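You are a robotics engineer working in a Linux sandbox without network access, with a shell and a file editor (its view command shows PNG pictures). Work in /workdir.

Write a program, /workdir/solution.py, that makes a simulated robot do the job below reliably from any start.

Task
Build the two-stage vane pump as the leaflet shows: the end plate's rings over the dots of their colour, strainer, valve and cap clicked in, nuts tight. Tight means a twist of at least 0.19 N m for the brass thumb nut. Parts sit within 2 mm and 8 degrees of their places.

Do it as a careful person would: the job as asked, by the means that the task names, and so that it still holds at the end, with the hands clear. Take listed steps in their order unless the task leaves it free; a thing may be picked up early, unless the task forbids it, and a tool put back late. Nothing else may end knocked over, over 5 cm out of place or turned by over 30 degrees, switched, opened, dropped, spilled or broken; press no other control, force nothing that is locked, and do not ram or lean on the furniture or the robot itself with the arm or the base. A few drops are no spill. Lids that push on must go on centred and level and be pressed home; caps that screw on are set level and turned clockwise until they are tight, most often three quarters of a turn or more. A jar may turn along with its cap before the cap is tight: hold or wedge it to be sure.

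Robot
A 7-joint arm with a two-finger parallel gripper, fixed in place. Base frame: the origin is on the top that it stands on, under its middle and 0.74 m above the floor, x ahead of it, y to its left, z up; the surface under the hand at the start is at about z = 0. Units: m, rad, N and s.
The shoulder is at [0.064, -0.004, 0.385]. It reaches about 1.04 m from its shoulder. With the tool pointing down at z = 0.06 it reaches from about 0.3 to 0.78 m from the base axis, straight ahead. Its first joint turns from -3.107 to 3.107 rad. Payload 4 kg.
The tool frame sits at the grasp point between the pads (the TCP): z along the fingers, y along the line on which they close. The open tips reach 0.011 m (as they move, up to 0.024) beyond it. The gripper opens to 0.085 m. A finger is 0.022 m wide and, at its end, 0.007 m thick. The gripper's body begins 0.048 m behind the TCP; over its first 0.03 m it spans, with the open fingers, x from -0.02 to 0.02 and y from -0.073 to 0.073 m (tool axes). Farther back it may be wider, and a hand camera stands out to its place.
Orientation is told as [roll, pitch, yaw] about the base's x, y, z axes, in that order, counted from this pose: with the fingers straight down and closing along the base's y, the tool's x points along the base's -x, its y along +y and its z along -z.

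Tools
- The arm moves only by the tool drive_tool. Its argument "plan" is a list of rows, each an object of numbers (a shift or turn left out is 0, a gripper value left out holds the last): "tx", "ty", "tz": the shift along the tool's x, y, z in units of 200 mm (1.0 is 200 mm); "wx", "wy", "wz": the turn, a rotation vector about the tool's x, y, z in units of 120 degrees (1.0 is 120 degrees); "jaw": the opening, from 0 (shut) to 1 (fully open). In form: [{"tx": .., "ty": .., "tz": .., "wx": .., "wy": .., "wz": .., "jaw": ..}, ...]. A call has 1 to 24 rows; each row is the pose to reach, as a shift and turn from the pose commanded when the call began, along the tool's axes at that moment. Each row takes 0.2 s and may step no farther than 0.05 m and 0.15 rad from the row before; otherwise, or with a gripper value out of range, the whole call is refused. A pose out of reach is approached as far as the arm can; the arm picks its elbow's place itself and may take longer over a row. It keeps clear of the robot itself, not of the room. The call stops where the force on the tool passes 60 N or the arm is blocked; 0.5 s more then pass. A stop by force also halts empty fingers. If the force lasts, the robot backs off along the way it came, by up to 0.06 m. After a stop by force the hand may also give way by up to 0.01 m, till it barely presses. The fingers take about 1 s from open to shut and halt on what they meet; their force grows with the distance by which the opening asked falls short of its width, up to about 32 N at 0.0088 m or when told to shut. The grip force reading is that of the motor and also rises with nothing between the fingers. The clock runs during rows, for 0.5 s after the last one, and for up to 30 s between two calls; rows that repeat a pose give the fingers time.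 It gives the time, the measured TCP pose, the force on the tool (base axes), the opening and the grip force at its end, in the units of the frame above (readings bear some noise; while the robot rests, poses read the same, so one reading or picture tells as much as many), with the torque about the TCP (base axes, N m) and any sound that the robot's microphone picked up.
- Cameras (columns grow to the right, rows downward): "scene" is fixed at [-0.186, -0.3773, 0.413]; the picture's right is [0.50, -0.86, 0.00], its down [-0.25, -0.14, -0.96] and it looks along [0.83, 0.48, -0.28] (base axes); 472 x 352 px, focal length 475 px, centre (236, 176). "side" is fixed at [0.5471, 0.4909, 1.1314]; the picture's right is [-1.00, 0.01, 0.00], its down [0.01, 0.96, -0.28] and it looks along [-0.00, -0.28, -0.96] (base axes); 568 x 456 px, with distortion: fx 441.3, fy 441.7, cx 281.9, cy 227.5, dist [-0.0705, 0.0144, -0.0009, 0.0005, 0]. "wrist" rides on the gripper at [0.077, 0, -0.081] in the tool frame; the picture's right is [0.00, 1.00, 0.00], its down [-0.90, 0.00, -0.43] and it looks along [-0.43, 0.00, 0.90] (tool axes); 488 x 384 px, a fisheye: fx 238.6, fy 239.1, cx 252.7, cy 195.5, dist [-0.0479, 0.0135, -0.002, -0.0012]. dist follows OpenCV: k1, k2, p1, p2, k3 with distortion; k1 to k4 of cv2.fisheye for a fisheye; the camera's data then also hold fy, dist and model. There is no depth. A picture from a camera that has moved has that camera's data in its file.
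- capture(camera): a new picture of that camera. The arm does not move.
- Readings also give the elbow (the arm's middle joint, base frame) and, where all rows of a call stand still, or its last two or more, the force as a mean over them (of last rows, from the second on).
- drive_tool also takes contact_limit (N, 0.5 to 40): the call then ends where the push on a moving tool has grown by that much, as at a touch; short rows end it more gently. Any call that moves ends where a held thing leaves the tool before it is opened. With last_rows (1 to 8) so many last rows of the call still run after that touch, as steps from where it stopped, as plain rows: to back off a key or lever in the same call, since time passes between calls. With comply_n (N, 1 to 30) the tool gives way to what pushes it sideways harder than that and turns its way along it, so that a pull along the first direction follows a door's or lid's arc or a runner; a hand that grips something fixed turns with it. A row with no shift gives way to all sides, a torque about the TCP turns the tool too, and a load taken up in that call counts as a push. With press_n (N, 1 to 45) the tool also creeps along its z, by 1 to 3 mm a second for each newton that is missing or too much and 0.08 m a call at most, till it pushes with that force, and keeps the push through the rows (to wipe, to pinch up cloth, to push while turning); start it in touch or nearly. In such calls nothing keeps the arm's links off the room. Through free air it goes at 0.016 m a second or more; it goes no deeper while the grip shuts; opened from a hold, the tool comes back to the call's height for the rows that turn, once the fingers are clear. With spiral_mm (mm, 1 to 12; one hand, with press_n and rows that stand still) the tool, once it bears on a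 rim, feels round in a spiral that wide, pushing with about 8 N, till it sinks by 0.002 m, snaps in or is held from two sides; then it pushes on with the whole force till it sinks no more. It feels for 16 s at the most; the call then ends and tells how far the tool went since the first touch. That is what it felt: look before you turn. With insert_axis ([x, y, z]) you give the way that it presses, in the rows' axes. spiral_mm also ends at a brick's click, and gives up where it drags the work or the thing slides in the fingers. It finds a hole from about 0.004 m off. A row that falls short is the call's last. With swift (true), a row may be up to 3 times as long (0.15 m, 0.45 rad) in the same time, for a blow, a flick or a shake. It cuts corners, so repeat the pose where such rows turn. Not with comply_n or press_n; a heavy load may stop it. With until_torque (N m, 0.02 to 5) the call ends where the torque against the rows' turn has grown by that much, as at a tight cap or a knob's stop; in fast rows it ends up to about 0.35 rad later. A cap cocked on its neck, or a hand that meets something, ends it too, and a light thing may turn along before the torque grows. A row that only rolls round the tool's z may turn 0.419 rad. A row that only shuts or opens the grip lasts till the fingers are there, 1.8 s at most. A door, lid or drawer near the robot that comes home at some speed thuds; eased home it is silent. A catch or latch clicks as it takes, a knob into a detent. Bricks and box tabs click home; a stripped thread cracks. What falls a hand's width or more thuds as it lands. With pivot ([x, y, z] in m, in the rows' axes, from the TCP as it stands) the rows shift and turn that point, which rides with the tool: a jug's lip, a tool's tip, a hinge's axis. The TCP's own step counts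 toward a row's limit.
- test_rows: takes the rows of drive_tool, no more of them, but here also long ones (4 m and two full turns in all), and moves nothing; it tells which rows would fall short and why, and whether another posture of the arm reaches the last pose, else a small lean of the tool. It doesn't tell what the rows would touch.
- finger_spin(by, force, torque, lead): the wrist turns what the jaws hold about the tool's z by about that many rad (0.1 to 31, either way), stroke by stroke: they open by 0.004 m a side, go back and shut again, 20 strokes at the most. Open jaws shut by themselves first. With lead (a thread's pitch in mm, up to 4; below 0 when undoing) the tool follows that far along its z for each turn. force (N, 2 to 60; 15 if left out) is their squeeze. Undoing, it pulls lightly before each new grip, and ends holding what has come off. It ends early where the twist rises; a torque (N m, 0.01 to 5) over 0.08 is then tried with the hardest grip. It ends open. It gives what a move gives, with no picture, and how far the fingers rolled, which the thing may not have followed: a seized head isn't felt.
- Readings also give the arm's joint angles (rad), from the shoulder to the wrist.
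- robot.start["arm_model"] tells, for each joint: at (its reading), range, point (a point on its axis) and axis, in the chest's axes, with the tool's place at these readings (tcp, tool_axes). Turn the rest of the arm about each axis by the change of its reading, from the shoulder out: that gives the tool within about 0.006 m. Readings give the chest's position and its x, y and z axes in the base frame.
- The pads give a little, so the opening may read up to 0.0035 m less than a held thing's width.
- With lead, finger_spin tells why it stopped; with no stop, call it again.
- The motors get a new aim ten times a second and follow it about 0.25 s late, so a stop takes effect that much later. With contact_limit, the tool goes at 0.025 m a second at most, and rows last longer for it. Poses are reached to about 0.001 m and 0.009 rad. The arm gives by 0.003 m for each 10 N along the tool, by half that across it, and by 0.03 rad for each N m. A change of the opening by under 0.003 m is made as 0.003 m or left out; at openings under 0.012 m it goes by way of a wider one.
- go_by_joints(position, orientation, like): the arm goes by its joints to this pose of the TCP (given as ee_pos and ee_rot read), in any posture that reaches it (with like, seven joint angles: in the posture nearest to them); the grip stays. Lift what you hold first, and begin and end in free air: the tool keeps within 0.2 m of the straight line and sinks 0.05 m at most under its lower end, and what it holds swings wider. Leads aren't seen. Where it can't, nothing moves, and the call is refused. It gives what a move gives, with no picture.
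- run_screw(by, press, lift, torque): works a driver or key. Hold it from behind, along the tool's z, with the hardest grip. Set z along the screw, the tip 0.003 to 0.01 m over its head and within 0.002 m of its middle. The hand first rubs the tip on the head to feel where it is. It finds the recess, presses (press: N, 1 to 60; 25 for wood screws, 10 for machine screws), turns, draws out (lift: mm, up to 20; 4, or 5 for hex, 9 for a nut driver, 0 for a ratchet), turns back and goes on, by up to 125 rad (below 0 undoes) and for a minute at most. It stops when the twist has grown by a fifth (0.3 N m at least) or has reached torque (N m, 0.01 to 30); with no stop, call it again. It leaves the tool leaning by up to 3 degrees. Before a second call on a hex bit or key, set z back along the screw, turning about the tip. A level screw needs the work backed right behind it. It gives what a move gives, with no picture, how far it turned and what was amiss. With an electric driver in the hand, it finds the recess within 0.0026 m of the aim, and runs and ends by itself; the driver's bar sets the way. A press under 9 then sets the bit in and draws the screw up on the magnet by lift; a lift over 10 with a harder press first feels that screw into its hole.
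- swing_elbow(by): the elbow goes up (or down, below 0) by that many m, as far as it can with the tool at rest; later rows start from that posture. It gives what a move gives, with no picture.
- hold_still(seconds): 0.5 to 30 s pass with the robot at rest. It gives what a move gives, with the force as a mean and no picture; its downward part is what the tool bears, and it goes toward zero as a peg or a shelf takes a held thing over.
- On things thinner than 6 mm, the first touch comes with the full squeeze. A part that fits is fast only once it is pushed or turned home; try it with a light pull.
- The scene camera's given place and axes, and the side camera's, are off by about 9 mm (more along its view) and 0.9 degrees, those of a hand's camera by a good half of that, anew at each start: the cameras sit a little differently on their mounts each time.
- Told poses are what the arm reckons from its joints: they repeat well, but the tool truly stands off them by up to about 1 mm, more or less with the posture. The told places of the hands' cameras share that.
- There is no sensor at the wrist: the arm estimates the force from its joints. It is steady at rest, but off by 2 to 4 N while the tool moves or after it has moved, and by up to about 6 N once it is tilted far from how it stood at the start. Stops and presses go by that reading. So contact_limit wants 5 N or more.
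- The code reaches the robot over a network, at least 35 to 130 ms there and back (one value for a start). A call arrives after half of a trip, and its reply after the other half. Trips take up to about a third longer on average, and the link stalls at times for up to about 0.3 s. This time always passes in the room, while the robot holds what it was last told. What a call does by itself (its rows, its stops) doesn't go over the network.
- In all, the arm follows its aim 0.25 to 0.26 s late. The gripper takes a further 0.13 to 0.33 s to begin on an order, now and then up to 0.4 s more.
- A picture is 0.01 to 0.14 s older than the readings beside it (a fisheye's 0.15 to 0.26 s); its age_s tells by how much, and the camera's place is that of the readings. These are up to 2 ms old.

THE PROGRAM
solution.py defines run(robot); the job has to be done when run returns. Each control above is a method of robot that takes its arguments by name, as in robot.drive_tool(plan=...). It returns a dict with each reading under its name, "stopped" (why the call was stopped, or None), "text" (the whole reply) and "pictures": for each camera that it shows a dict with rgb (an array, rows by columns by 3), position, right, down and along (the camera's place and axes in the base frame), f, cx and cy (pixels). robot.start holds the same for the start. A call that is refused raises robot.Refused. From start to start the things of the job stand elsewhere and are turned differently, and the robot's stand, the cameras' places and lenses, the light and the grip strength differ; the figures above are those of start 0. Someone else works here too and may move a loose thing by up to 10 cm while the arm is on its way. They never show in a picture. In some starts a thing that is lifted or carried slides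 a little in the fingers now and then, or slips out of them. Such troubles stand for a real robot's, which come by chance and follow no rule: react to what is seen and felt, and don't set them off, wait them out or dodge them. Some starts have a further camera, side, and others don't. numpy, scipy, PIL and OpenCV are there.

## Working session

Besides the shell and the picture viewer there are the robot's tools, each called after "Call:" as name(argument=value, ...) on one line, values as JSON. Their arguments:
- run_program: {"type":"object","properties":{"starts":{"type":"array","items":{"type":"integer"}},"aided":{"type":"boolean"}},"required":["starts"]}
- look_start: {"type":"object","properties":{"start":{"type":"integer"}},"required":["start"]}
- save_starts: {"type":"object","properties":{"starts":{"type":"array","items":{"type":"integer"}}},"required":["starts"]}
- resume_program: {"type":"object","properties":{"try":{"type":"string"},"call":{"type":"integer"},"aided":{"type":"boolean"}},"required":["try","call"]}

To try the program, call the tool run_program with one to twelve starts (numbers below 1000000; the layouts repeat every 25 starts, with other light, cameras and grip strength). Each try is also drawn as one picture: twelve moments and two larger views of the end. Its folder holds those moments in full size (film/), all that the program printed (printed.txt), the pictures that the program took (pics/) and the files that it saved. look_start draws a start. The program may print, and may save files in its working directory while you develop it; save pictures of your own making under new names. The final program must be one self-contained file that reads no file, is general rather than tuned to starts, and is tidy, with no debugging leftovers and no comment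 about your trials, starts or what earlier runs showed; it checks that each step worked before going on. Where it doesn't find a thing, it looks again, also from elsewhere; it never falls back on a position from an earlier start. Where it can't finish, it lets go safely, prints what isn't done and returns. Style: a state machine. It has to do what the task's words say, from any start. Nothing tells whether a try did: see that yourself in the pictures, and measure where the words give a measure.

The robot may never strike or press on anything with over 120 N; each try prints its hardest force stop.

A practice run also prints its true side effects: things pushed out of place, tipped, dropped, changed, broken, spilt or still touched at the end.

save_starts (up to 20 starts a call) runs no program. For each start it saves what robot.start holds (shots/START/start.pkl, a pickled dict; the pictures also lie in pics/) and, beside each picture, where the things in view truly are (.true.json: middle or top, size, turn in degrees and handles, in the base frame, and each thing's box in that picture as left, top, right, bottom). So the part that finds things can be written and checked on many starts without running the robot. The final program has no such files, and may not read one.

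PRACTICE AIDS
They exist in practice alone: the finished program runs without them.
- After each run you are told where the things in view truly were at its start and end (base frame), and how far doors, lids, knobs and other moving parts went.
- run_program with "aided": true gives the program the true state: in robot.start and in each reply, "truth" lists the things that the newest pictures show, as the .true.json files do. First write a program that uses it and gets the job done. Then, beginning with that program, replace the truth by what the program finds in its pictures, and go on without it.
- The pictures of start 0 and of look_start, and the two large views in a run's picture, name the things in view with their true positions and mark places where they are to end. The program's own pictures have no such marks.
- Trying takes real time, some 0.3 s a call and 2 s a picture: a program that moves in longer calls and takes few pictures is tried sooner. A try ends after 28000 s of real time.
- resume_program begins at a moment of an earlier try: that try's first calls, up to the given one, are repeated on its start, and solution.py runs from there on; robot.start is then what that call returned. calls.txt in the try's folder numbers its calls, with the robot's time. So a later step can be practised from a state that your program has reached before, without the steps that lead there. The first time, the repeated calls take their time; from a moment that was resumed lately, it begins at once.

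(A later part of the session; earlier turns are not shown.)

Call:
run_program(starts=[27,29,30,32,33,34,35,36,37,38], aided=true)

```text
start 27: the program ran to its end; ended at 1687 s after 713 calls; force stops 0; side effects: none; picture: runs/039_start27/film.png
truly, at the start (base frame, m): tall stator middle [0.482, 0.46, 0.015], turned -129.0 degrees; tall rotor middle [0.383, 0.15, 0.015], turned 18.0 degrees; tall vane middle [0.561, 0.334, 0.023], turned -127.0 degrees; tall vane middle [0.543, 0.31, 0.023], turned -127.0 degrees; middle plate middle [0.359, -0.017, 0.016], turned -145.0 degrees; short stator middle [0.677, 0.4, 0.009], turned -132.0 degrees; short rotor middle [0.683, 0.089, 0.009], turned -27.0 degrees; short vane middle [0.52, 0.049, 0.009], turned 117.0 degrees; end plate middle [0.411, -0.091, 0.017], turned -145.0 degrees; steel spacer middle [0.267, 0.196, 0.008], turned -75.0 degrees; steel spacer middle [0.54, 0.076, 0.008], turned 7.0 degrees; inlet strainer middle [0.47, 0.328, 0.009], turned -62.0 degrees; exhaust valve middle [0.484, -0.032, 0.009], turned -33.0 degrees; shaft cap middle [0.421, 0.053, 0.014], turned 135.0 degrees; brass thumb nut middle [0.358, -0.222, 0.007], turned -150.0 degrees; brass thumb nut middle [0.249, -0.119, 0.007], turned -2.0 degrees
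truly, at the end (base frame, m): tall stator middle [0.488, 0.134, 0.053], turned -135.0 degrees; tall rotor middle [0.486, 0.136, 0.053], turned 42.0 degrees; tall vane middle [0.475, 0.126, 0.053], turned -137.0 degrees; tall vane middle [0.497, 0.146, 0.053], turned -136.0 degrees; middle plate middle [0.488, 0.134, 0.072], turned -135.0 degrees; short stator middle [0.488, 0.135, 0.085], turned -135.0 degrees; short rotor middle [0.487, 0.136, 0.085], turned 45.0 degrees; end plate middle [0.488, 0.134, 0.099], turned -135.0 degrees; steel spacer middle [0.455, 0.102, 0.112], turned -76.0 degrees; steel spacer middle [0.521, 0.167, 0.112], turned 57.0 degrees; inlet strainer middle [0.506, 0.152, 0.107], turned -126.0 degrees; exhaust valve middle [0.469, 0.115, 0.107], turned 46.0 degrees; shaft cap middle [0.488, 0.134, 0.108], turned 18.0 degrees; brass thumb nut middle [0.455, 0.102, 0.127], turned -31.0 degrees; brass thumb nut middle [0.52, 0.167, 0.127], turned 34.0 degrees; valve holder middle [0.311, 0.057, 0.006], turned -135.0 degrees
grasp: the nut didn't come up

start 29: the program ran to its end; ended at 1400 s after 577 calls; force stops 0; side effects: none; picture: runs/039_start29/film.png
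truly, at the start (base frame, m): tall stator middle [0.632, 0.171, 0.015], turned -40.0 degrees; tall rotor middle [0.545, 0.399, 0.015], turned 42.0 degrees; tall vane middle [0.634, 0.368, 0.023], turned -131.0 degrees; tall vane middle [0.614, 0.345, 0.023], turned -131.0 degrees; middle plate middle [0.357, -0.032, 0.016], turned -157.0 degrees; short stator middle [0.722, 0.499, 0.009], turned -72.0 degrees; short rotor middle [0.749, 0.17, 0.009], turned -80.0 degrees; short vane middle [0.38, 0.123, 0.009], turned -105.0 degrees; end plate middle [0.392, -0.114, 0.017], turned -157.0 degrees; steel spacer middle [0.444, 0.199, 0.008], turned -83.0 degrees; steel spacer middle [0.509, 0.005, 0.008], turned 72.0 degrees; inlet strainer middle [0.391, 0.161, 0.009], turned -11.0 degrees; exhaust valve middle [0.565, 0.07, 0.009], turned 84.0 degrees; shaft cap middle [0.427, 0.076, 0.017], turned 26.0 degrees; brass thumb nut middle [0.46, 0.013, 0.007], turned 56.0 degrees; brass thumb nut middle [0.293, -0.167, 0.007], turned 78.0 degrees
truly, at the end (base frame, m): tall stator middle [0.488, 0.134, 0.053], turned 45.0 degrees; tall rotor middle [0.487, 0.136, 0.053], turned 45.0 degrees; tall vane middle [0.497, 0.146, 0.053], turned -135.0 degrees; middle plate middle [0.488, 0.134, 0.072], turned -135.0 degrees; short stator middle [0.488, 0.134, 0.085], turned -135.0 degrees; short rotor middle [0.486, 0.136, 0.085], turned -133.0 degrees; end plate middle [0.488, 0.134, 0.099], turned -135.0 degrees; steel spacer middle [0.52, 0.166, 0.112], turned -129.0 degrees; steel spacer middle [0.455, 0.101, 0.112], turned 118.0 degrees; inlet strainer middle [0.506, 0.152, 0.107], turned -122.0 degrees; exhaust valve middle [0.47, 0.116, 0.107], turned -123.0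 degrees; shaft cap middle [0.488, 0.134, 0.108], turned 56.0 degrees; brass thumb nut middle [0.52, 0.167, 0.127], turned 91.0 degrees; brass thumb nut middle [0.455, 0.102, 0.127], turned 119.0 degrees; valve holder middle [0.311, 0.057, 0.006], turned -135.0 degrees; plate rest middle [0.375, -0.073, 0.006], turned -157.0 degrees

start 30: the program ran to its end; ended at 1628 s after 715 calls; force stops 0; side effects: none; picture: runs/039_start30/film.png
truly, at the start (base frame, m): tall stator middle [0.635, 0.199, 0.015], turned -29.0 degrees; tall rotor middle [0.275, 0.233, 0.015], turned 172.0 degrees; tall vane middle [0.44, 0.313, 0.023], turned -129.0 degrees; tall vane middle [0.422, 0.289, 0.023], turned -129.0 degrees; middle plate middle [0.324, -0.067, 0.016], turned -132.0 degrees; short stator middle [0.475, 0.43, 0.009], turned 73.0 degrees; short rotor middle [0.547, 0.064, 0.009], turned 15.0 degrees; short vane middle [0.599, 0.139, 0.009], turned -166.0 degrees; short vane middle [0.767, 0.173, 0.009], turned -121.0 degrees; end plate middle [0.391, -0.127, 0.017], turned -132.0 degrees; steel spacer middle [0.525, -0.106, 0.008], turned 69.0 degrees; steel spacer middle [0.216, -0.112, 0.008], turned 148.0 degrees; inlet strainer middle [0.338, -0.323, 0.009], turned 17.0 degrees; exhaust valve middle [0.337, 0.137, 0.009], turned -110.0 degrees; shaft cap middle [0.46, 0.186, 0.01], turned -80.0 degrees; brass thumb nut middle [0.493, 0.032, 0.007], turned 130.0 degrees
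truly, at the end (base frame, m): tall stator middle [0.453, 0.099, 0.053], turned 45.0 degrees; tall rotor middle [0.451, 0.101, 0.053], turned -135.0 degrees; tall vane middle [0.44, 0.09, 0.053], turned -135.0 degrees; tall vane middle [0.462, 0.112, 0.053], turned -137.0 degrees; middle plate middle [0.453, 0.099, 0.072], turned -135.0 degrees; short stator middle [0.453, 0.099, 0.085], turned 45.0 degrees; short rotor middle [0.451, 0.101, 0.085], turned 45.0 degrees; short vane middle [0.441, 0.09, 0.085], turned -136.0 degrees; end plate middle [0.453, 0.099, 0.099], turned -135.0 degrees; steel spacer middle [0.485, 0.132, 0.112], turned 128.0 degrees; steel spacer middle [0.42, 0.067, 0.112], turned -137.0 degrees; inlet strainer middle [0.471, 0.118, 0.107], turned -118.0 degrees; exhaust valve middle [0.434, 0.081, 0.107], turned -146.0 degrees; shaft cap middle [0.453, 0.099, 0.108], turned 15.0 degrees; brass thumb nut middle [0.485, 0.132, 0.127], turned 153.0 degrees; brass thumb nut middle [0.42, 0.066, 0.127], turned 24.0 degrees
bring: the arm was stopped on its way
bring: the arm was stopped on its way

start 32: the program ran to its end; ended at 1410 s after 604 calls; force stops 0; side effects: none; picture: runs/039_start32/film.png
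truly, at the start (base frame, m): tall stator middle [0.742, 0.211, 0.015], turned -87.0 degrees; tall rotor middle [0.618, 0.108, 0.015], turned -3.0 degrees; tall vane middle [0.649, 0.346, 0.023], turned -113.0 degrees; tall vane middle [0.637, 0.319, 0.023], turned -113.0 degrees; middle plate middle [0.381, 0.02, 0.016], turned -129.0 degrees; short stator middle [0.835, 0.313, 0.009], turned -168.0 degrees; short rotor middle [0.671, 0.473, 0.009], turned -171.0 degrees; short vane middle [0.488, 0.051, 0.009], turned -75.0 degrees; end plate middle [0.451, -0.037, 0.017], turned -129.0 degrees; steel spacer middle [0.467, -0.145, 0.008], turned 99.0 degrees; steel spacer middle [0.321, -0.151, 0.008], turned 69.0 degrees; inlet strainer middle [0.431, 0.223, 0.009], turned 118.0 degrees; exhaust valve middle [0.263, -0.011, 0.009], turned -21.0 degrees; shaft cap middle [0.375, -0.103, 0.009], turned -123.0 degrees; brass thumb nut middle [0.295, -0.062, 0.007], turned 68.0 degrees; brass thumb nut middle [0.647, 0.048, 0.007], turned -144.0 degrees
truly, at the end (base frame, m): tall stator middle [0.523, 0.169, 0.053], turned -135.0 degrees; tall rotor middle [0.521, 0.171, 0.053], turned 44.0 degrees; tall vane middle [0.511, 0.161, 0.053], turned -136.0 degrees; tall vane middle [0.532, 0.182, 0.053], turned -132.0 degrees; middle plate middle [0.524, 0.169, 0.072], turned -135.0 degrees; short stator middle [0.523, 0.169, 0.085], turned -135.0 degrees; short rotor middle [0.522, 0.171, 0.085], turned -135.0 degrees; end plate middle [0.524, 0.17, 0.099], turned -135.0 degrees; steel spacer middle [0.556, 0.202, 0.112], turned 159.0 degrees; steel spacer middle [0.491, 0.137, 0.112], turned 129.0 degrees; inlet strainer middle [0.542, 0.188, 0.107], turned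 -91.0 degrees; exhaust valve middle [0.505, 0.151, 0.107], turned 79.0 degrees; shaft cap middle [0.524, 0.17, 0.108], turned -63.0 degrees; brass thumb nut middle [0.491, 0.137, 0.127], turned 93.0 degrees; brass thumb nut middle [0.556, 0.202, 0.127], turned -137.0 degrees; valve holder middle [0.347, 0.092, 0.006], turned -135.0 degrees

start 33: the program ran to its end; ended at 1524 s after 638 calls; force stops 0; side effects: none; picture: runs/039_start33/film.png
truly, at the start (base frame, m): tall stator middle [0.718, 0.224, 0.015], turned -178.0 degrees; tall rotor middle [0.452, 0.213, 0.015], turned 51.0 degrees; middle plate middle [0.455, 0.029, 0.016], turned -141.0 degrees; short stator middle [0.793, 0.349, 0.009], turned 70.0 degrees; short rotor middle [0.906, 0.269, 0.009], turned -115.0 degrees; end plate middle [0.512, -0.042, 0.017], turned -141.0 degrees; steel spacer middle [0.355, -0.018, 0.008], turned -22.0 degrees; steel spacer middle [0.274, -0.042, 0.008], turned 167.0 degrees; inlet strainer middle [0.532, -0.158, 0.009], turned 47.0 degrees; exhaust valve middle [0.506, 0.293, 0.009], turned -121.0 degrees; shaft cap middle [0.602, 0.07, 0.009], turned 33.0 degrees; brass thumb nut middle [0.345, 0.168, 0.007], turned -97.0 degrees; brass thumb nut middle [0.382, -0.168, 0.007], turned -113.0 degrees; vane holder middle [0.509, 0.424, 0.007], turned -137.0 degrees; valve holder middle [0.382, 0.127, 0.006], turned -135.0 degrees; plate rest middle [0.483, -0.006, 0.006], turned -141.0 degrees
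truly, at the end (base frame, m): tall stator middle [0.559, 0.205, 0.053], turned -135.0 degrees; tall rotor middle [0.557, 0.207, 0.053], turned 45.0 degrees; middle plate middle [0.559, 0.205, 0.072], turned -135.0 degrees; short stator middle [0.559, 0.205, 0.085], turned 45.0 degrees; short rotor middle [0.557, 0.207, 0.085], turned -135.0 degrees; end plate middle [0.559, 0.205, 0.099], turned -135.0 degrees; steel spacer middle [0.591, 0.238, 0.112], turned 22.0 degrees; steel spacer middle [0.526, 0.173, 0.112], turned -148.0 degrees; inlet strainer middle [0.577, 0.224, 0.107], turned -132.0 degrees; exhaust valve middle [0.541, 0.187, 0.107], turned -133.0 degrees; shaft cap middle [0.559, 0.205, 0.108], turned 78.0 degrees; brass thumb nut middle [0.591, 0.237, 0.127], turned -123.0 degrees; brass thumb nut middle [0.526, 0.172, 0.127], turned 162.0 degrees; valve holder middle [0.382, 0.127, 0.006], turned -135.0 degrees; plate rest middle [0.483, -0.006, 0.006], turned -141.0 degrees; yellow vial middle [0.284, -0.168, 0.037], turned -135.0 degrees
grasp: the short vane didn't come up

start 34: the program ran to its end; ended at 1393 s after 595 calls; force stops 0; side effects: none; picture: runs/039_start34/film.png
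truly, at the start (base frame, m): tall stator middle [0.716, 0.233, 0.015], turned 176.0 degrees; tall rotor middle [0.48, 0.289, 0.015], turned 11.0 degrees; tall vane middle [0.687, 0.42, 0.023], turned -152.0 degrees; tall vane middle [0.661, 0.406, 0.023], turned -152.0 degrees; middle plate middle [0.412, 0.024, 0.016], turned -131.0 degrees; short stator middle [0.841, 0.436, 0.009], turned -49.0 degrees; short rotor middle [0.82, 0.349, 0.009], turned 120.0 degrees; end plate middle [0.479, -0.035, 0.017], turned -131.0 degrees; steel spacer middle [0.593, 0.152, 0.008], turned -166.0 degrees; steel spacer middle [0.341, 0.045, 0.008], turned 148.0 degrees; inlet strainer middle [0.419, -0.118, 0.009], turned 34.0 degrees; exhaust valve middle [0.309, 0.199, 0.009], turned -115.0 degrees; shaft cap middle [0.587, -0.09, 0.009], turned 45.0 degrees; brass thumb nut middle [0.506, -0.2, 0.007], turned -88.0 degrees; brass thumb nut middle [0.294, -0.025, 0.007], turned 164.0 degrees; valve holder middle [0.382, 0.127, 0.006], turned -135.0 degrees
truly, at the end (base frame, m): tall stator middle [0.558, 0.205, 0.053], turned -135.0 degrees; tall rotor middle [0.557, 0.207, 0.053], turned 44.0 degrees; tall vane middle [0.546, 0.196, 0.053], turned 45.0 degrees; tall vane middle [0.567, 0.217, 0.053], turned -135.0 degrees; middle plate middle [0.558, 0.205, 0.072], turned -135.0 degrees; short stator middle [0.558, 0.205, 0.085], turned 45.0 degrees; short rotor middle [0.557, 0.207, 0.085], turned -134.0 degrees; end plate middle [0.559, 0.205, 0.099], turned -135.0 degrees; steel spacer middle [0.591, 0.238, 0.112], turned -90.0 degrees; steel spacer middle [0.526, 0.173, 0.112], turned 178.0 degrees; inlet strainer middle [0.577, 0.224, 0.107], turned -135.0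 degrees; exhaust valve middle [0.54, 0.187, 0.107], turned -102.0 degrees; shaft cap middle [0.559, 0.205, 0.108], turned 46.0 degrees; brass thumb nut middle [0.526, 0.172, 0.127], turned -48.0 degrees; brass thumb nut middle [0.591, 0.237, 0.127], turned 171.0 degrees; valve holder middle [0.382, 0.127, 0.006], turned -135.0 degrees

start 35: the program ran to its end; ended at 1484 s after 670 calls; force stops 0; side effects: none; picture: runs/039_start35/film.png
truly, at the start (base frame, m): tall stator middle [0.483, 0.318, 0.015], turned 175.0 degrees; tall rotor middle [0.716, 0.294, 0.015], turned 129.0 degrees; tall vane middle [0.693, 0.369, 0.023], turned -151.0 degrees; tall vane middle [0.667, 0.354, 0.023], turned -151.0 degrees; middle plate middle [0.454, 0.014, 0.016], turned -131.0 degrees; short stator middle [0.83, 0.308, 0.009], turned -142.0 degrees; short rotor middle [0.853, 0.446, 0.009], turned 10.0 degrees; short vane middle [0.784, 0.434, 0.009], turned 90.0 degrees; short vane middle [0.62, 0.149, 0.009], turned -51.0 degrees; end plate middle [0.522, -0.045, 0.017], turned -131.0 degrees; steel spacer middle [0.356, 0.253, 0.008], turned 107.0 degrees; steel spacer middle [0.29, 0.097, 0.008], turned -132.0 degrees; inlet strainer middle [0.327, 0.15, 0.009], turned -111.0 degrees; exhaust valve middle [0.595, 0.086, 0.009], turned -115.0 degrees; shaft cap middle [0.418, 0.235, 0.009], turned -166.0 degrees; brass thumb nut middle [0.675, 0.083, 0.007], turned -118.0 degrees
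truly, at the end (base frame, m): tall stator middle [0.558, 0.205, 0.053], turned -135.0 degrees; tall rotor middle [0.557, 0.207, 0.053], turned -135.0 degrees; tall vane middle [0.547, 0.196, 0.053], turned -135.0 degrees; tall vane middle [0.568, 0.217, 0.053], turned -137.0 degrees; middle plate middle [0.558, 0.205, 0.072], turned -135.0 degrees; short stator middle [0.558, 0.205, 0.085], turned -135.0 degrees; short rotor middle [0.557, 0.207, 0.085], turned 45.0 degrees; short vane middle [0.547, 0.196, 0.085], turned 45.0 degrees; short vane middle [0.567, 0.217, 0.085], turned 46.0 degrees; end plate middle [0.559, 0.205, 0.099], turned -135.0 degrees; steel spacer middle [0.591, 0.237, 0.112], turned 106.0 degrees; steel spacer middle [0.527, 0.172, 0.112], turned -117.0 degrees; inlet strainer middle [0.577, 0.223, 0.107], turned -135.0 degrees; exhaust valve middle [0.541, 0.187, 0.107], turned 57.0 degrees; shaft cap middle [0.559, 0.205, 0.108], turned -149.0 degrees; brass thumb nut middle [0.591, 0.237, 0.127], turned -126.0 degrees
bring: the arm was stopped on its way

start 36: the program ran to its end; ended at 1623 s after 672 calls; force stops 0; side effects: none; picture: runs/039_start36/film.png
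truly, at the start (base frame, m): tall stator middle [0.736, 0.279, 0.015], turned -93.0 degrees; tall rotor middle [0.645, 0.127, 0.015], turned -173.0 degrees; tall vane middle [0.652, 0.392, 0.023], turned -152.0 degrees; middle plate middle [0.448, 0.065, 0.016], turned -156.0 degrees; short stator middle [0.749, 0.497, 0.009], turned 56.0 degrees; short rotor middle [0.807, 0.412, 0.009], turned -73.0 degrees; short vane middle [0.544, 0.116, 0.009], turned -50.0 degrees; end plate middle [0.485, -0.017, 0.017], turned -156.0 degrees; steel spacer middle [0.418, 0.309, 0.008], turned -121.0 degrees; steel spacer middle [0.32, -0.018, 0.008], turned 71.0 degrees; inlet strainer middle [0.691, 0.196, 0.009], turned -152.0 degrees; exhaust valve middle [0.488, 0.286, 0.009], turned -134.0 degrees; shaft cap middle [0.231, 0.09, 0.009], turned -63.0 degrees; brass thumb nut middle [0.458, 0.201, 0.007], turned -21.0 degrees; brass thumb nut middle [0.384, -0.107, 0.007], turned -27.0 degrees; valve holder middle [0.382, 0.127, 0.006], turned -135.0 degrees
truly, at the end (base frame, m): tall stator middle [0.559, 0.205, 0.053], turned -135.0 degrees; tall rotor middle [0.557, 0.207, 0.053], turned -136.0 degrees; middle plate middle [0.559, 0.205, 0.072], turned -135.0 degrees; short stator middle [0.559, 0.205, 0.085], turned 45.0 degrees; short rotor middle [0.557, 0.206, 0.085], turned 45.0 degrees; end plate middle [0.559, 0.205, 0.099], turned -135.0 degrees; steel spacer middle [0.592, 0.237, 0.112], turned -123.0 degrees; steel spacer middle [0.527, 0.173, 0.112], turned 117.0 degrees; inlet strainer middle [0.577, 0.224, 0.107], turned 79.0 degrees; exhaust valve middle [0.54, 0.187, 0.107], turned -146.0 degrees; shaft cap middle [0.559, 0.205, 0.108], turned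 -53.0 degrees; brass thumb nut middle [0.591, 0.237, 0.127], turned 9.0 degrees; brass thumb nut middle [0.526, 0.172, 0.127], turned -4.0 degrees; valve holder middle [0.382, 0.127, 0.006], turned -135.0 degrees; plate rest middle [0.466, 0.024, 0.006], turned -156.0 degrees; pump leaflet middle [0.672, -0.067, 0.133], turned -135.0 degrees
grasp: the short vane didn't come up
grasp: the short vane didn't come up

start 37: the program ran to its end; ended at 1395 s after 604 calls; force stops 0; side effects: none; picture: runs/039_start37/film.png
truly, at the start (base frame, m): tall stator middle [0.688, 0.171, 0.015], turned -107.0 degrees; tall rotor middle [0.72, 0.469, 0.015], turned 172.0 degrees; tall vane middle [0.745, 0.345, 0.023], turned -159.0 degrees; middle plate middle [0.442, 0.041, 0.016], turned -130.0 degrees; short stator middle [0.847, 0.277, 0.009], turned 77.0 degrees; short rotor middle [0.64, 0.421, 0.009], turned -157.0 degrees; short vane middle [0.447, 0.197, 0.009], turned -164.0 degrees; short vane middle [0.555, 0.085, 0.009], turned -89.0 degrees; end plate middle [0.511, -0.017, 0.017], turned -130.0 degrees; steel spacer middle [0.387, -0.082, 0.008], turned -84.0 degrees; steel spacer middle [0.352, 0.315, 0.008], turned 179.0 degrees; inlet strainer middle [0.6, 0.371, 0.009], turned 33.0 degrees; exhaust valve middle [0.627, 0.303, 0.009], turned -15.0 degrees; shaft cap middle [0.516, 0.438, 0.009], turned 82.0 degrees; brass thumb nut middle [0.502, -0.162, 0.007], turned 179.0 degrees; brass thumb nut middle [0.287, 0.032, 0.007], turned -75.0 degrees
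truly, at the end (base frame, m): tall stator middle [0.558, 0.205, 0.053], turned -135.0 degrees; tall rotor middle [0.557, 0.207, 0.053], turned 45.0 degrees; tall vane middle [0.567, 0.217, 0.053], turned -135.0 degrees; middle plate middle [0.559, 0.205, 0.072], turned -135.0 degrees; short stator middle [0.558, 0.205, 0.085], turned 45.0 degrees; short rotor middle [0.557, 0.206, 0.085], turned -137.0 degrees; short vane middle [0.567, 0.216, 0.085], turned -138.0 degrees; short vane middle [0.546, 0.196, 0.085], turned -138.0 degrees; end plate middle [0.559, 0.205, 0.099], turned -135.0 degrees; steel spacer middle [0.526, 0.173, 0.112], turned -20.0 degrees; steel spacer middle [0.591, 0.238, 0.112], turned 178.0 degrees; inlet strainer middle [0.577, 0.224, 0.107], turned 46.0 degrees; exhaust valve middle [0.54, 0.187, 0.107], turned 32.0 degrees; shaft cap middle [0.559, 0.205, 0.108], turned 80.0 degrees; brass thumb nut middle [0.526, 0.172, 0.127], turned -136.0 degrees; brass thumb nut middle [0.591, 0.237, 0.127], turned 178.0 degrees

start 38: the program ran to its end; ended at 1669 s after 708 calls; force stops 0; side effects: none; picture: runs/039_start38/film.png
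truly, at the start (base frame, m): tall stator middle [0.563, 0.039, 0.015], turned 119.0 degrees; tall rotor middle [0.307, 0.196, 0.015], turned 59.0 degrees; tall vane middle [0.514, 0.316, 0.023], turned -140.0 degrees; tall vane middle [0.491, 0.297, 0.023], turned -140.0 degrees; middle plate middle [0.367, -0.064, 0.016], turned -137.0 degrees; short stator middle [0.755, 0.273, 0.009], turned -45.0 degrees; short rotor middle [0.33, 0.115, 0.009], turned 161.0 degrees; short vane middle [0.607, 0.186, 0.009], turned -73.0 degrees; short vane middle [0.559, 0.255, 0.009], turned -63.0 degrees; end plate middle [0.429, -0.129, 0.017], turned -137.0 degrees; steel spacer middle [0.321, -0.174, 0.008], turned 111.0 degrees; steel spacer middle [0.26, 0.066, 0.008], turned -135.0 degrees; inlet strainer middle [0.347, 0.01, 0.009], turned -51.0 degrees; exhaust valve middle [0.149, -0.075, 0.009], turned 93.0 degrees; shaft cap middle [0.441, -0.005, 0.013], turned -133.0 degrees; brass thumb nut middle [0.487, -0.015, 0.007], turned 39.0 degrees
truly, at the end (base frame, m): tall stator middle [0.452, 0.099, 0.053], turned -135.0 degrees; tall rotor middle [0.451, 0.101, 0.053], turned 45.0 degrees; tall vane middle [0.44, 0.09, 0.053], turned -133.0 degrees; tall vane middle [0.461, 0.111, 0.053], turned -135.0 degrees; middle plate middle [0.452, 0.099, 0.072], turned -135.0 degrees; short stator middle [0.452, 0.099, 0.085], turned 45.0 degrees; short rotor middle [0.451, 0.101, 0.085], turned -135.0 degrees; short vane middle [0.462, 0.111, 0.085], turned -135.0 degrees; short vane middle [0.44, 0.09, 0.085], turned -138.0 degrees; end plate middle [0.453, 0.099, 0.099], turned -135.0 degrees; steel spacer middle [0.42, 0.067, 0.112], turned -174.0 degrees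; steel spacer middle [0.485, 0.132, 0.112], turned -121.0 degrees; inlet strainer middle [0.471, 0.118, 0.107], turned -134.0 degrees; exhaust valve middle [0.434, 0.081, 0.107], turned -103.0 degrees; shaft cap middle [0.453, 0.099, 0.108], turned -150.0 degrees; brass thumb nut middle [0.485, 0.131, 0.127], turned 46.0 degrees
approach: the cap isn't where it was
bring: the valve has slipped out
```

```bash
cd /workdir && python3 an.py 039 200 | head -60; grep -n TROUBLE runs/039*/log.txt | cut -c1-260
```

```text
start27 retreat calls 712 1678s real 1548 left: - | surveyed 15 missing [] ['cap 0.51 lying'] spiral@82 tall rotor 0 <123 hand tall vane sup 0.31 n 7 [-0.2 0 -0.4] [ 0 0.1 -0 ] true[-1.2 -0.2 0.8] tilt 0> <130 seat tall vane sup 0.60 n 14 merit 0.04 [0
start29 retreat calls 575 1390s real 1361 left: - | <122 seat tall vane sup 0.36 n 10 merit 0.00 [-0 -0.1 -0.1] [ 0 -0 -0] true[0 0.6 0.9] tilt 0> <153 seat tall vane sup 0.88 n 4 merit 0.00 [-0.2 -0 -1.7] [-0 0 0] true[20.6 21.3 2.6] tilt 0> <162 seat
start30 retreat calls 714 1618s real 1475 left: - | 
   !!93 the arm was stopped on its way row 6: the held thing left the tool; the commanded pose is now the measured one; surveyed 13 missing [] ['strainer 0.39 lying', 'tall vane 0.38 standing', 'spac
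start32 retreat calls 603 1402s real 1326 left: - | <125 seat tall vane sup 0.31 n 11 merit 0.00 [-0 -0 -0.4] [ 0 0 -0] true[1.3 0.5 1.6] tilt 0> spiral@156 tall vane -1 <162 seat tall vane sup 0.23 n 12 merit 0.00 [-0 -0.1 0 ] [ 0 0 -0.2] true[0.3 0.2
start33 retreat calls 637 1517s real 1484 left: - | <75 hover short vane sup 0.48 n 118 merit 0.17 [0.8 1 0 ] [ 0 -0 1.5] true[-0.7 0.7 1.9] tilt 0> <156 seat tall vane sup 0.43 n 5 merit 0.03 [-0.1 0 -0.5] [-0 0 -0] true[-25.7 237.2 -27.7] tilt 0> <18
start34 retreat calls 594 1385s real 1274 left: - | surveyed 15 missing [] ['strainer 0.38 lying', 'tall vane 0.37 standing', 'spacer 0.36 standing'] <127 seat tall vane sup 0.00 n 0 merit 0.00 [0 0 0] [0 0 0] true[0.2 0.4 1.1] tilt 0> <136 seat tall v
start35 retreat calls 669 1476s real 1410 left: - | move_on@2 <122 seat tall vane sup 0.77 n 30 merit 0.12 [-0.1 0.1 -1 ] [ 0 -0 0.2] true[1.2 0.5 1.3] tilt 0> 
   !!134 the arm was stopped on its way heard: thud | row 10: the held thing left the tool;
start36 retreat calls 671 1615s real 1748 left: - | spiral@96 tall stator 14 <123 seat tall vane sup 0.78 n 13 merit 0.09 [-0.1 0.3 -1 ] [-0 -0 0.3] true[0 0.7 1.8] tilt 0> empty middle plate sup 0.74 n 165 merit 0.23 <198 seat short rotor sup 0.93 n 1
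start37 retreat calls 603 1387s real 1374 left: - | empty tall stator sup 0.48 n 208 merit 0.12 <109 hover tall vane sup 0.61 n 89 merit 0.44 [ 0.2 -0.5 -0 ] [ 0 0 -12.9] true[-0.1 -1.1 -0.8] tilt 0> <134 hover tall vane sup 0.64 n 89 merit 0.04 [0.2 1
start38 retreat calls 706 1661s real 1545 left: - | surveyed 15 missing ['strainer'] ['cap 0.41 lying', 'valve 0.36 lying', 'tall vane 0.37 standing'] <114 hand tall vane sup 0.28 n 8 [-0.1 0 -0.3] [ 0 0 -0] true[ 1.5 -0.3 0.2] tilt 0> <124 seat tall v
runs/039_start27/log.txt:345:   [578 1185s] TROUBLE the nut didn't come up stopped in row 3: the held thing left the tool; the commanded pose is now the measured one
runs/039_start30/log.txt:34:   [93 185s] TROUBLE the arm was stopped on its way stopped in row 6: the held thing left the tool; the commanded pose is now the measured one
runs/039_start30/log.txt:223:   [414 713s] TROUBLE the arm was stopped on its way stopped in row 3: the held thing left the tool; the commanded pose is now the measured one
runs/039_start33/log.txt:153:   [290 495s] TROUBLE the short vane didn't come up stopped in row 3: the held thing left the tool; the commanded pose is now the measured one
runs/039_start35/log.txt:69:   [134 253s] TROUBLE the arm was stopped on its way heard: thud | stopped in row 10: the held thing left the tool; the commanded pose is now the measured one
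runs/039_start36/log.txt:148:   [258 471s] TROUBLE the short vane didn't come up stopped in row 3: the held thing left the tool; the commanded pose is now the measured one
runs/039_start36/log.txt:182:   [347 680s] TROUBLE the short vane didn't come up stopped in row 3: the held thing left the tool; the commanded pose is now the measured one
runs/039_start38/log.txt:177:   [308 526s] TROUBLE the cap isn't where it was 
runs/039_start38/log.txt:230:   [441 788s] TROUBLE the valve has slipped out stopped in row 1: the held thing left the tool; the commanded pose is now the measured one
```

```bash
cd /workdir && sed -n 143,165p runs/039_start33/log.txt | cut -c1-230; echo ----; sed -n 138,200p runs/039_start36/log.txt | cut -c1-230; echo ---; sed -n 338,352p runs/039_start27/log.txt | cut -c1-230
```

```text
check [278 479s real 680 cpu 102] short stator
   [281 482s] seat short stator sup 0.90 n 224 merit 0.51 [-0.5  0.1  0.3] [ 0.  -0.   0.4] true[-0.6 -0.8  1. ] tilt 0
   [281 482s] empty short vane sup 0.48 n 43 merit 0.00
choose [281 482s real 682 cpu 103] short vane
approach [281 482s real 682 cpu 103] short vane
   [281 482s] plan short vane hold [-2.    0.   33.91] up [-0.  0. -1.] True 0.023
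   [285 487s] shown 1.00
   [285 487s] hover short vane sup 0.93 n 62 merit 0.73 [-0.8  0.3  0. ] [-0.   0.  -0.9] true[-0.7  0.1  1.8] tilt 0
grasp [285 487s real 685 cpu 103] short vane
   [288 492s] gripped 5.3/4.9 30.9 [-2.07  0.   33.92] [1.7 0.7 0. ]
   [290 495s] TROUBLE the short vane didn't come up stopped in row 3: the held thing left the tool; the commanded pose is now the measured one
recover [290 495s real 688 cpu 103] short vane
survey [294 501s real 690 cpu 103] short vane
   [333 560s] surveyed 13 missing [] ['short vane 0.64 lying', 'spacer 0.39 standing']
choose [333 560s real 765 cpu 136] short vane
approach [333 560s real 781 cpu 148] short vane
   [333 560s] plan short vane hold [-5.48 -0.   34.78] up [ 0.17  0.   -0.98] True 0.023
   [337 598s] shown 1.00
   [337 598s] hover short vane sup 0.77 n 79 merit 0.54 [ 2.3  0.4 -0. ] [-0.   0.  -1.2] true[ 0.1 -0.2  1.9] tilt 0
grasp [337 598s real 790 cpu 149] short vane
   [340 604s] gripped 5.3/4.9 31.4 [-5.38 -0.   34.9 ] [2.  0.1 1.1]
bring [342 606s real 793 cpu 149] short vane
   [347 616s] hand short vane sup 0.64 n 6  [-0.3  0.  -0.4] [-0.   0.1  0. ] true[-0.1 -1.1  1.5] tilt 1
----
check [246 456s real 651 cpu 101] short vane
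   [249 458s] seat short vane sup 0.64 n 36 merit 0.33 [0.2 0.  2.1] [ 0.   0.  -0.2] true[-0.6 -0.2 -1.2] tilt 0
   [249 458s] empty short vane sup 0.73 n 31 merit 0.00
choose [249 458s real 653 cpu 102] short vane
approach [249 458s real 654 cpu 102] short vane
   [249 458s] plan short vane hold [ 2.01 -0.02 33.91] up [-0.  0. -1.] True 0.023
   [253 463s] shown 1.00
   [253 463s] hover short vane sup 0.94 n 63 merit 0.71 [0.5 0.  0. ] [ 0.   0.  -0.5] true[-0.5 -0.4  0.6] tilt 0
grasp [253 463s real 656 cpu 102] short vane
   [256 468s] gripped 4.8/4.9 35.2 [ 2.2  -0.   33.36] [-1.3  0.5  2.5]
   [258 471s] TROUBLE the short vane didn't come up stopped in row 3: the held thing left the tool; the commanded pose is now the measured one
recover [258 471s real 661 cpu 102] short vane
survey [262 478s real 663 cpu 102] short vane
   [302 534s] surveyed 13 missing [] ['short vane 0.65 lying']
choose [302 534s real 708 cpu 120] short vane
approach [302 534s real 912 cpu 247] short vane
   [302 534s] plan short vane hold [ 8.5  -0.   23.98] up [-1.  0.  0.] False 0.028
   [307 575s] shown 1.00
   [307 575s] hover short vane sup 0.86 n 63 merit 0.76 [0.5 0.1 0. ] [ 0.   0.  -1.2] true[-0.2  0.1  0.6] tilt 90
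grasp [307 575s real 924 cpu 249] short vane
   [310 581s] gripped 10.5/10.0 37.8 [ 9.02 -0.   22.18] [-1.6 -1.4  8.2]
bring [312 584s real 927 cpu 249] short vane
   [315 590s] hand short vane sup 0.73 n 24  [-0.5  0.  -0. ] [-0.   1.1  0. ] true[-0.1  1.1  0.4] tilt 90
set_down [315 590s real 931 cpu 249] short vane
   [317 594s] set down 0.5512825853074363 [0.3 1.  3.2]
choose [319 596s real 933 cpu 249] short vane
approach [319 596s real 1088 cpu 365] short vane
   [319 596s] plan short vane hold [-4.39 -0.   35.69] up [-0.42  0.   -0.91] False 0.028
   [324 636s] shown 1.00
   [324 636s] hover short vane sup 0.77 n 62 merit 0.69 [-0.3  0.4  0. ] [ 0.   0.  -1.9] true[-0.1  0.1  0.9] tilt 90
grasp [324 636s real 1100 cpu 366] short vane
   [326 641s] touch -0.6910832054338768 [-0.9 -1.7  3.7]
   [328 643s] gripped 10.5/10.0 37.7 [-4.88 -0.   35.57] [-1.1 -1.7  1.5]
bring [330 645s real 1103 cpu 366] short vane
   [334 659s] hand short vane sup 0.97 n 24  [0.1 0.1 0.6] [-0.  -0.5  0. ] true[-0.3  0.5  0.1] tilt 179
set_down [334 659s real 1110 cpu 367] short vane
   [336 662s] set down 0.6920849345288979 [-2.  -1.   4.2]
choose [338 665s real 1112 cpu 367] short vane
approach [338 665s real 1113 cpu 367] short vane
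   [338 665s] plan short vane hold [ 2.    0.   33.91] up [-0.  0. -1.] True 0.023
   [342 673s] shown 1.00
   [342 673s] hover short vane sup 0.73 n 60 merit 0.58 [-0.9 -0.4 -0. ] [-0.  -0.   0.1] true[0.  0.2 0.9] tilt 180
grasp [342 673s real 1116 cpu 367] short vane
   [346 678s] gripped 4.8/4.9 35.5 [ 2.04  0.   33.96] [ 0.  -1.1  2.8]
   [347 680s] TROUBLE the short vane didn't come up stopped in row 3: the held thing left the tool; the commanded pose is now the measured one
recover [347 680s real 1118 cpu 367] short vane
survey [351 686s real 1119 cpu 367] short vane
   [390 740s] surveyed 13 missing [] []
choose [390 740s real 1159 cpu 384] short vane
approach [390 740s real 1160 cpu 385] short vane
   [390 740s] plan short vane hold [ 1.98 -0.   33.91] up [ 0.  0. -1.] True 0.023
   [395 768s] shown 1.00
   [395 768s] hover short vane sup 0.83 n 60 merit 0.67 [0.  0.3 0. ] [-0.  -0.   1.6] true[  63.2 -145.    76.5] tilt 0
grasp [395 768s real 1168 cpu 387] short vane
   [398 773s] gripped 5.3/4.9 35.1 [ 2.2 -0.  33.6] [-0.9  0.4  1.6]
bring [400 776s real 1171 cpu 387] short vane
   [404 784s] hand short vane sup 0.56 n 10  [ 0. -0.  0.] [ 0.  0. -0.] true[-1.3  0.2  0.6] tilt 180
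insert [404 784s real 1175 cpu 387] short vane
   [409 788s] settled [-1.   0.3 12.9] [-0.4 -0.8 -0.2]
   [410 790s] down [-0.8  0.7 -0.9] [-1.3  0.   5.3] 
release [410 790s real 1178 cpu 387] short vane
check [412 792s real 1185 cpu 387] short vane
   [415 795s] seat short vane sup 0.70 n 19 merit 0.30 [-0.   0.   0.1] [-0.  -0.   0.2] true[-0.9 -0.6  0.8] tilt 180
---
choose [569 1166s real 1228 cpu 135] nut
approach [569 1166s real 1228 cpu 135] nut
   [569 1166s] plan nut hold [-0.01  0.01 25.62] up [ 0. -0. -1.] True 0.043
   [573 1178s] shown 1.00
   [573 1178s] hover nut sup 0.63 n 102 merit 0.59 [ 0.2 -0.2 -0. ] [ 0. -0.  0.] true[-0.3 -0.   0.5] tilt 0
grasp [573 1178s real 1231 cpu 136] nut
   [576 1183s] gripped 24.8/24.6 37.3 [ 0.12  0.   25.31] [-1.4  0.2  1.1]
   [578 1185s] TROUBLE the nut didn't come up stopped in row 3: the held thing left the tool; the commanded pose is now the measured one
recover [578 1185s real 1234 cpu 136] nut
survey [582 1191s real 1235 cpu 136] nut
   [621 1255s] surveyed 13 missing [] ['nut 0.60 inverted']
choose [621 1255s real 1269 cpu 147] nut
approach [621 1255s real 1305 cpu 183] nut
   [621 1255s] plan nut hold [-7.99 -0.   11.62] up [-0.  0.  1.] False 0.033
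   [625 1291s] shown 1.00
```

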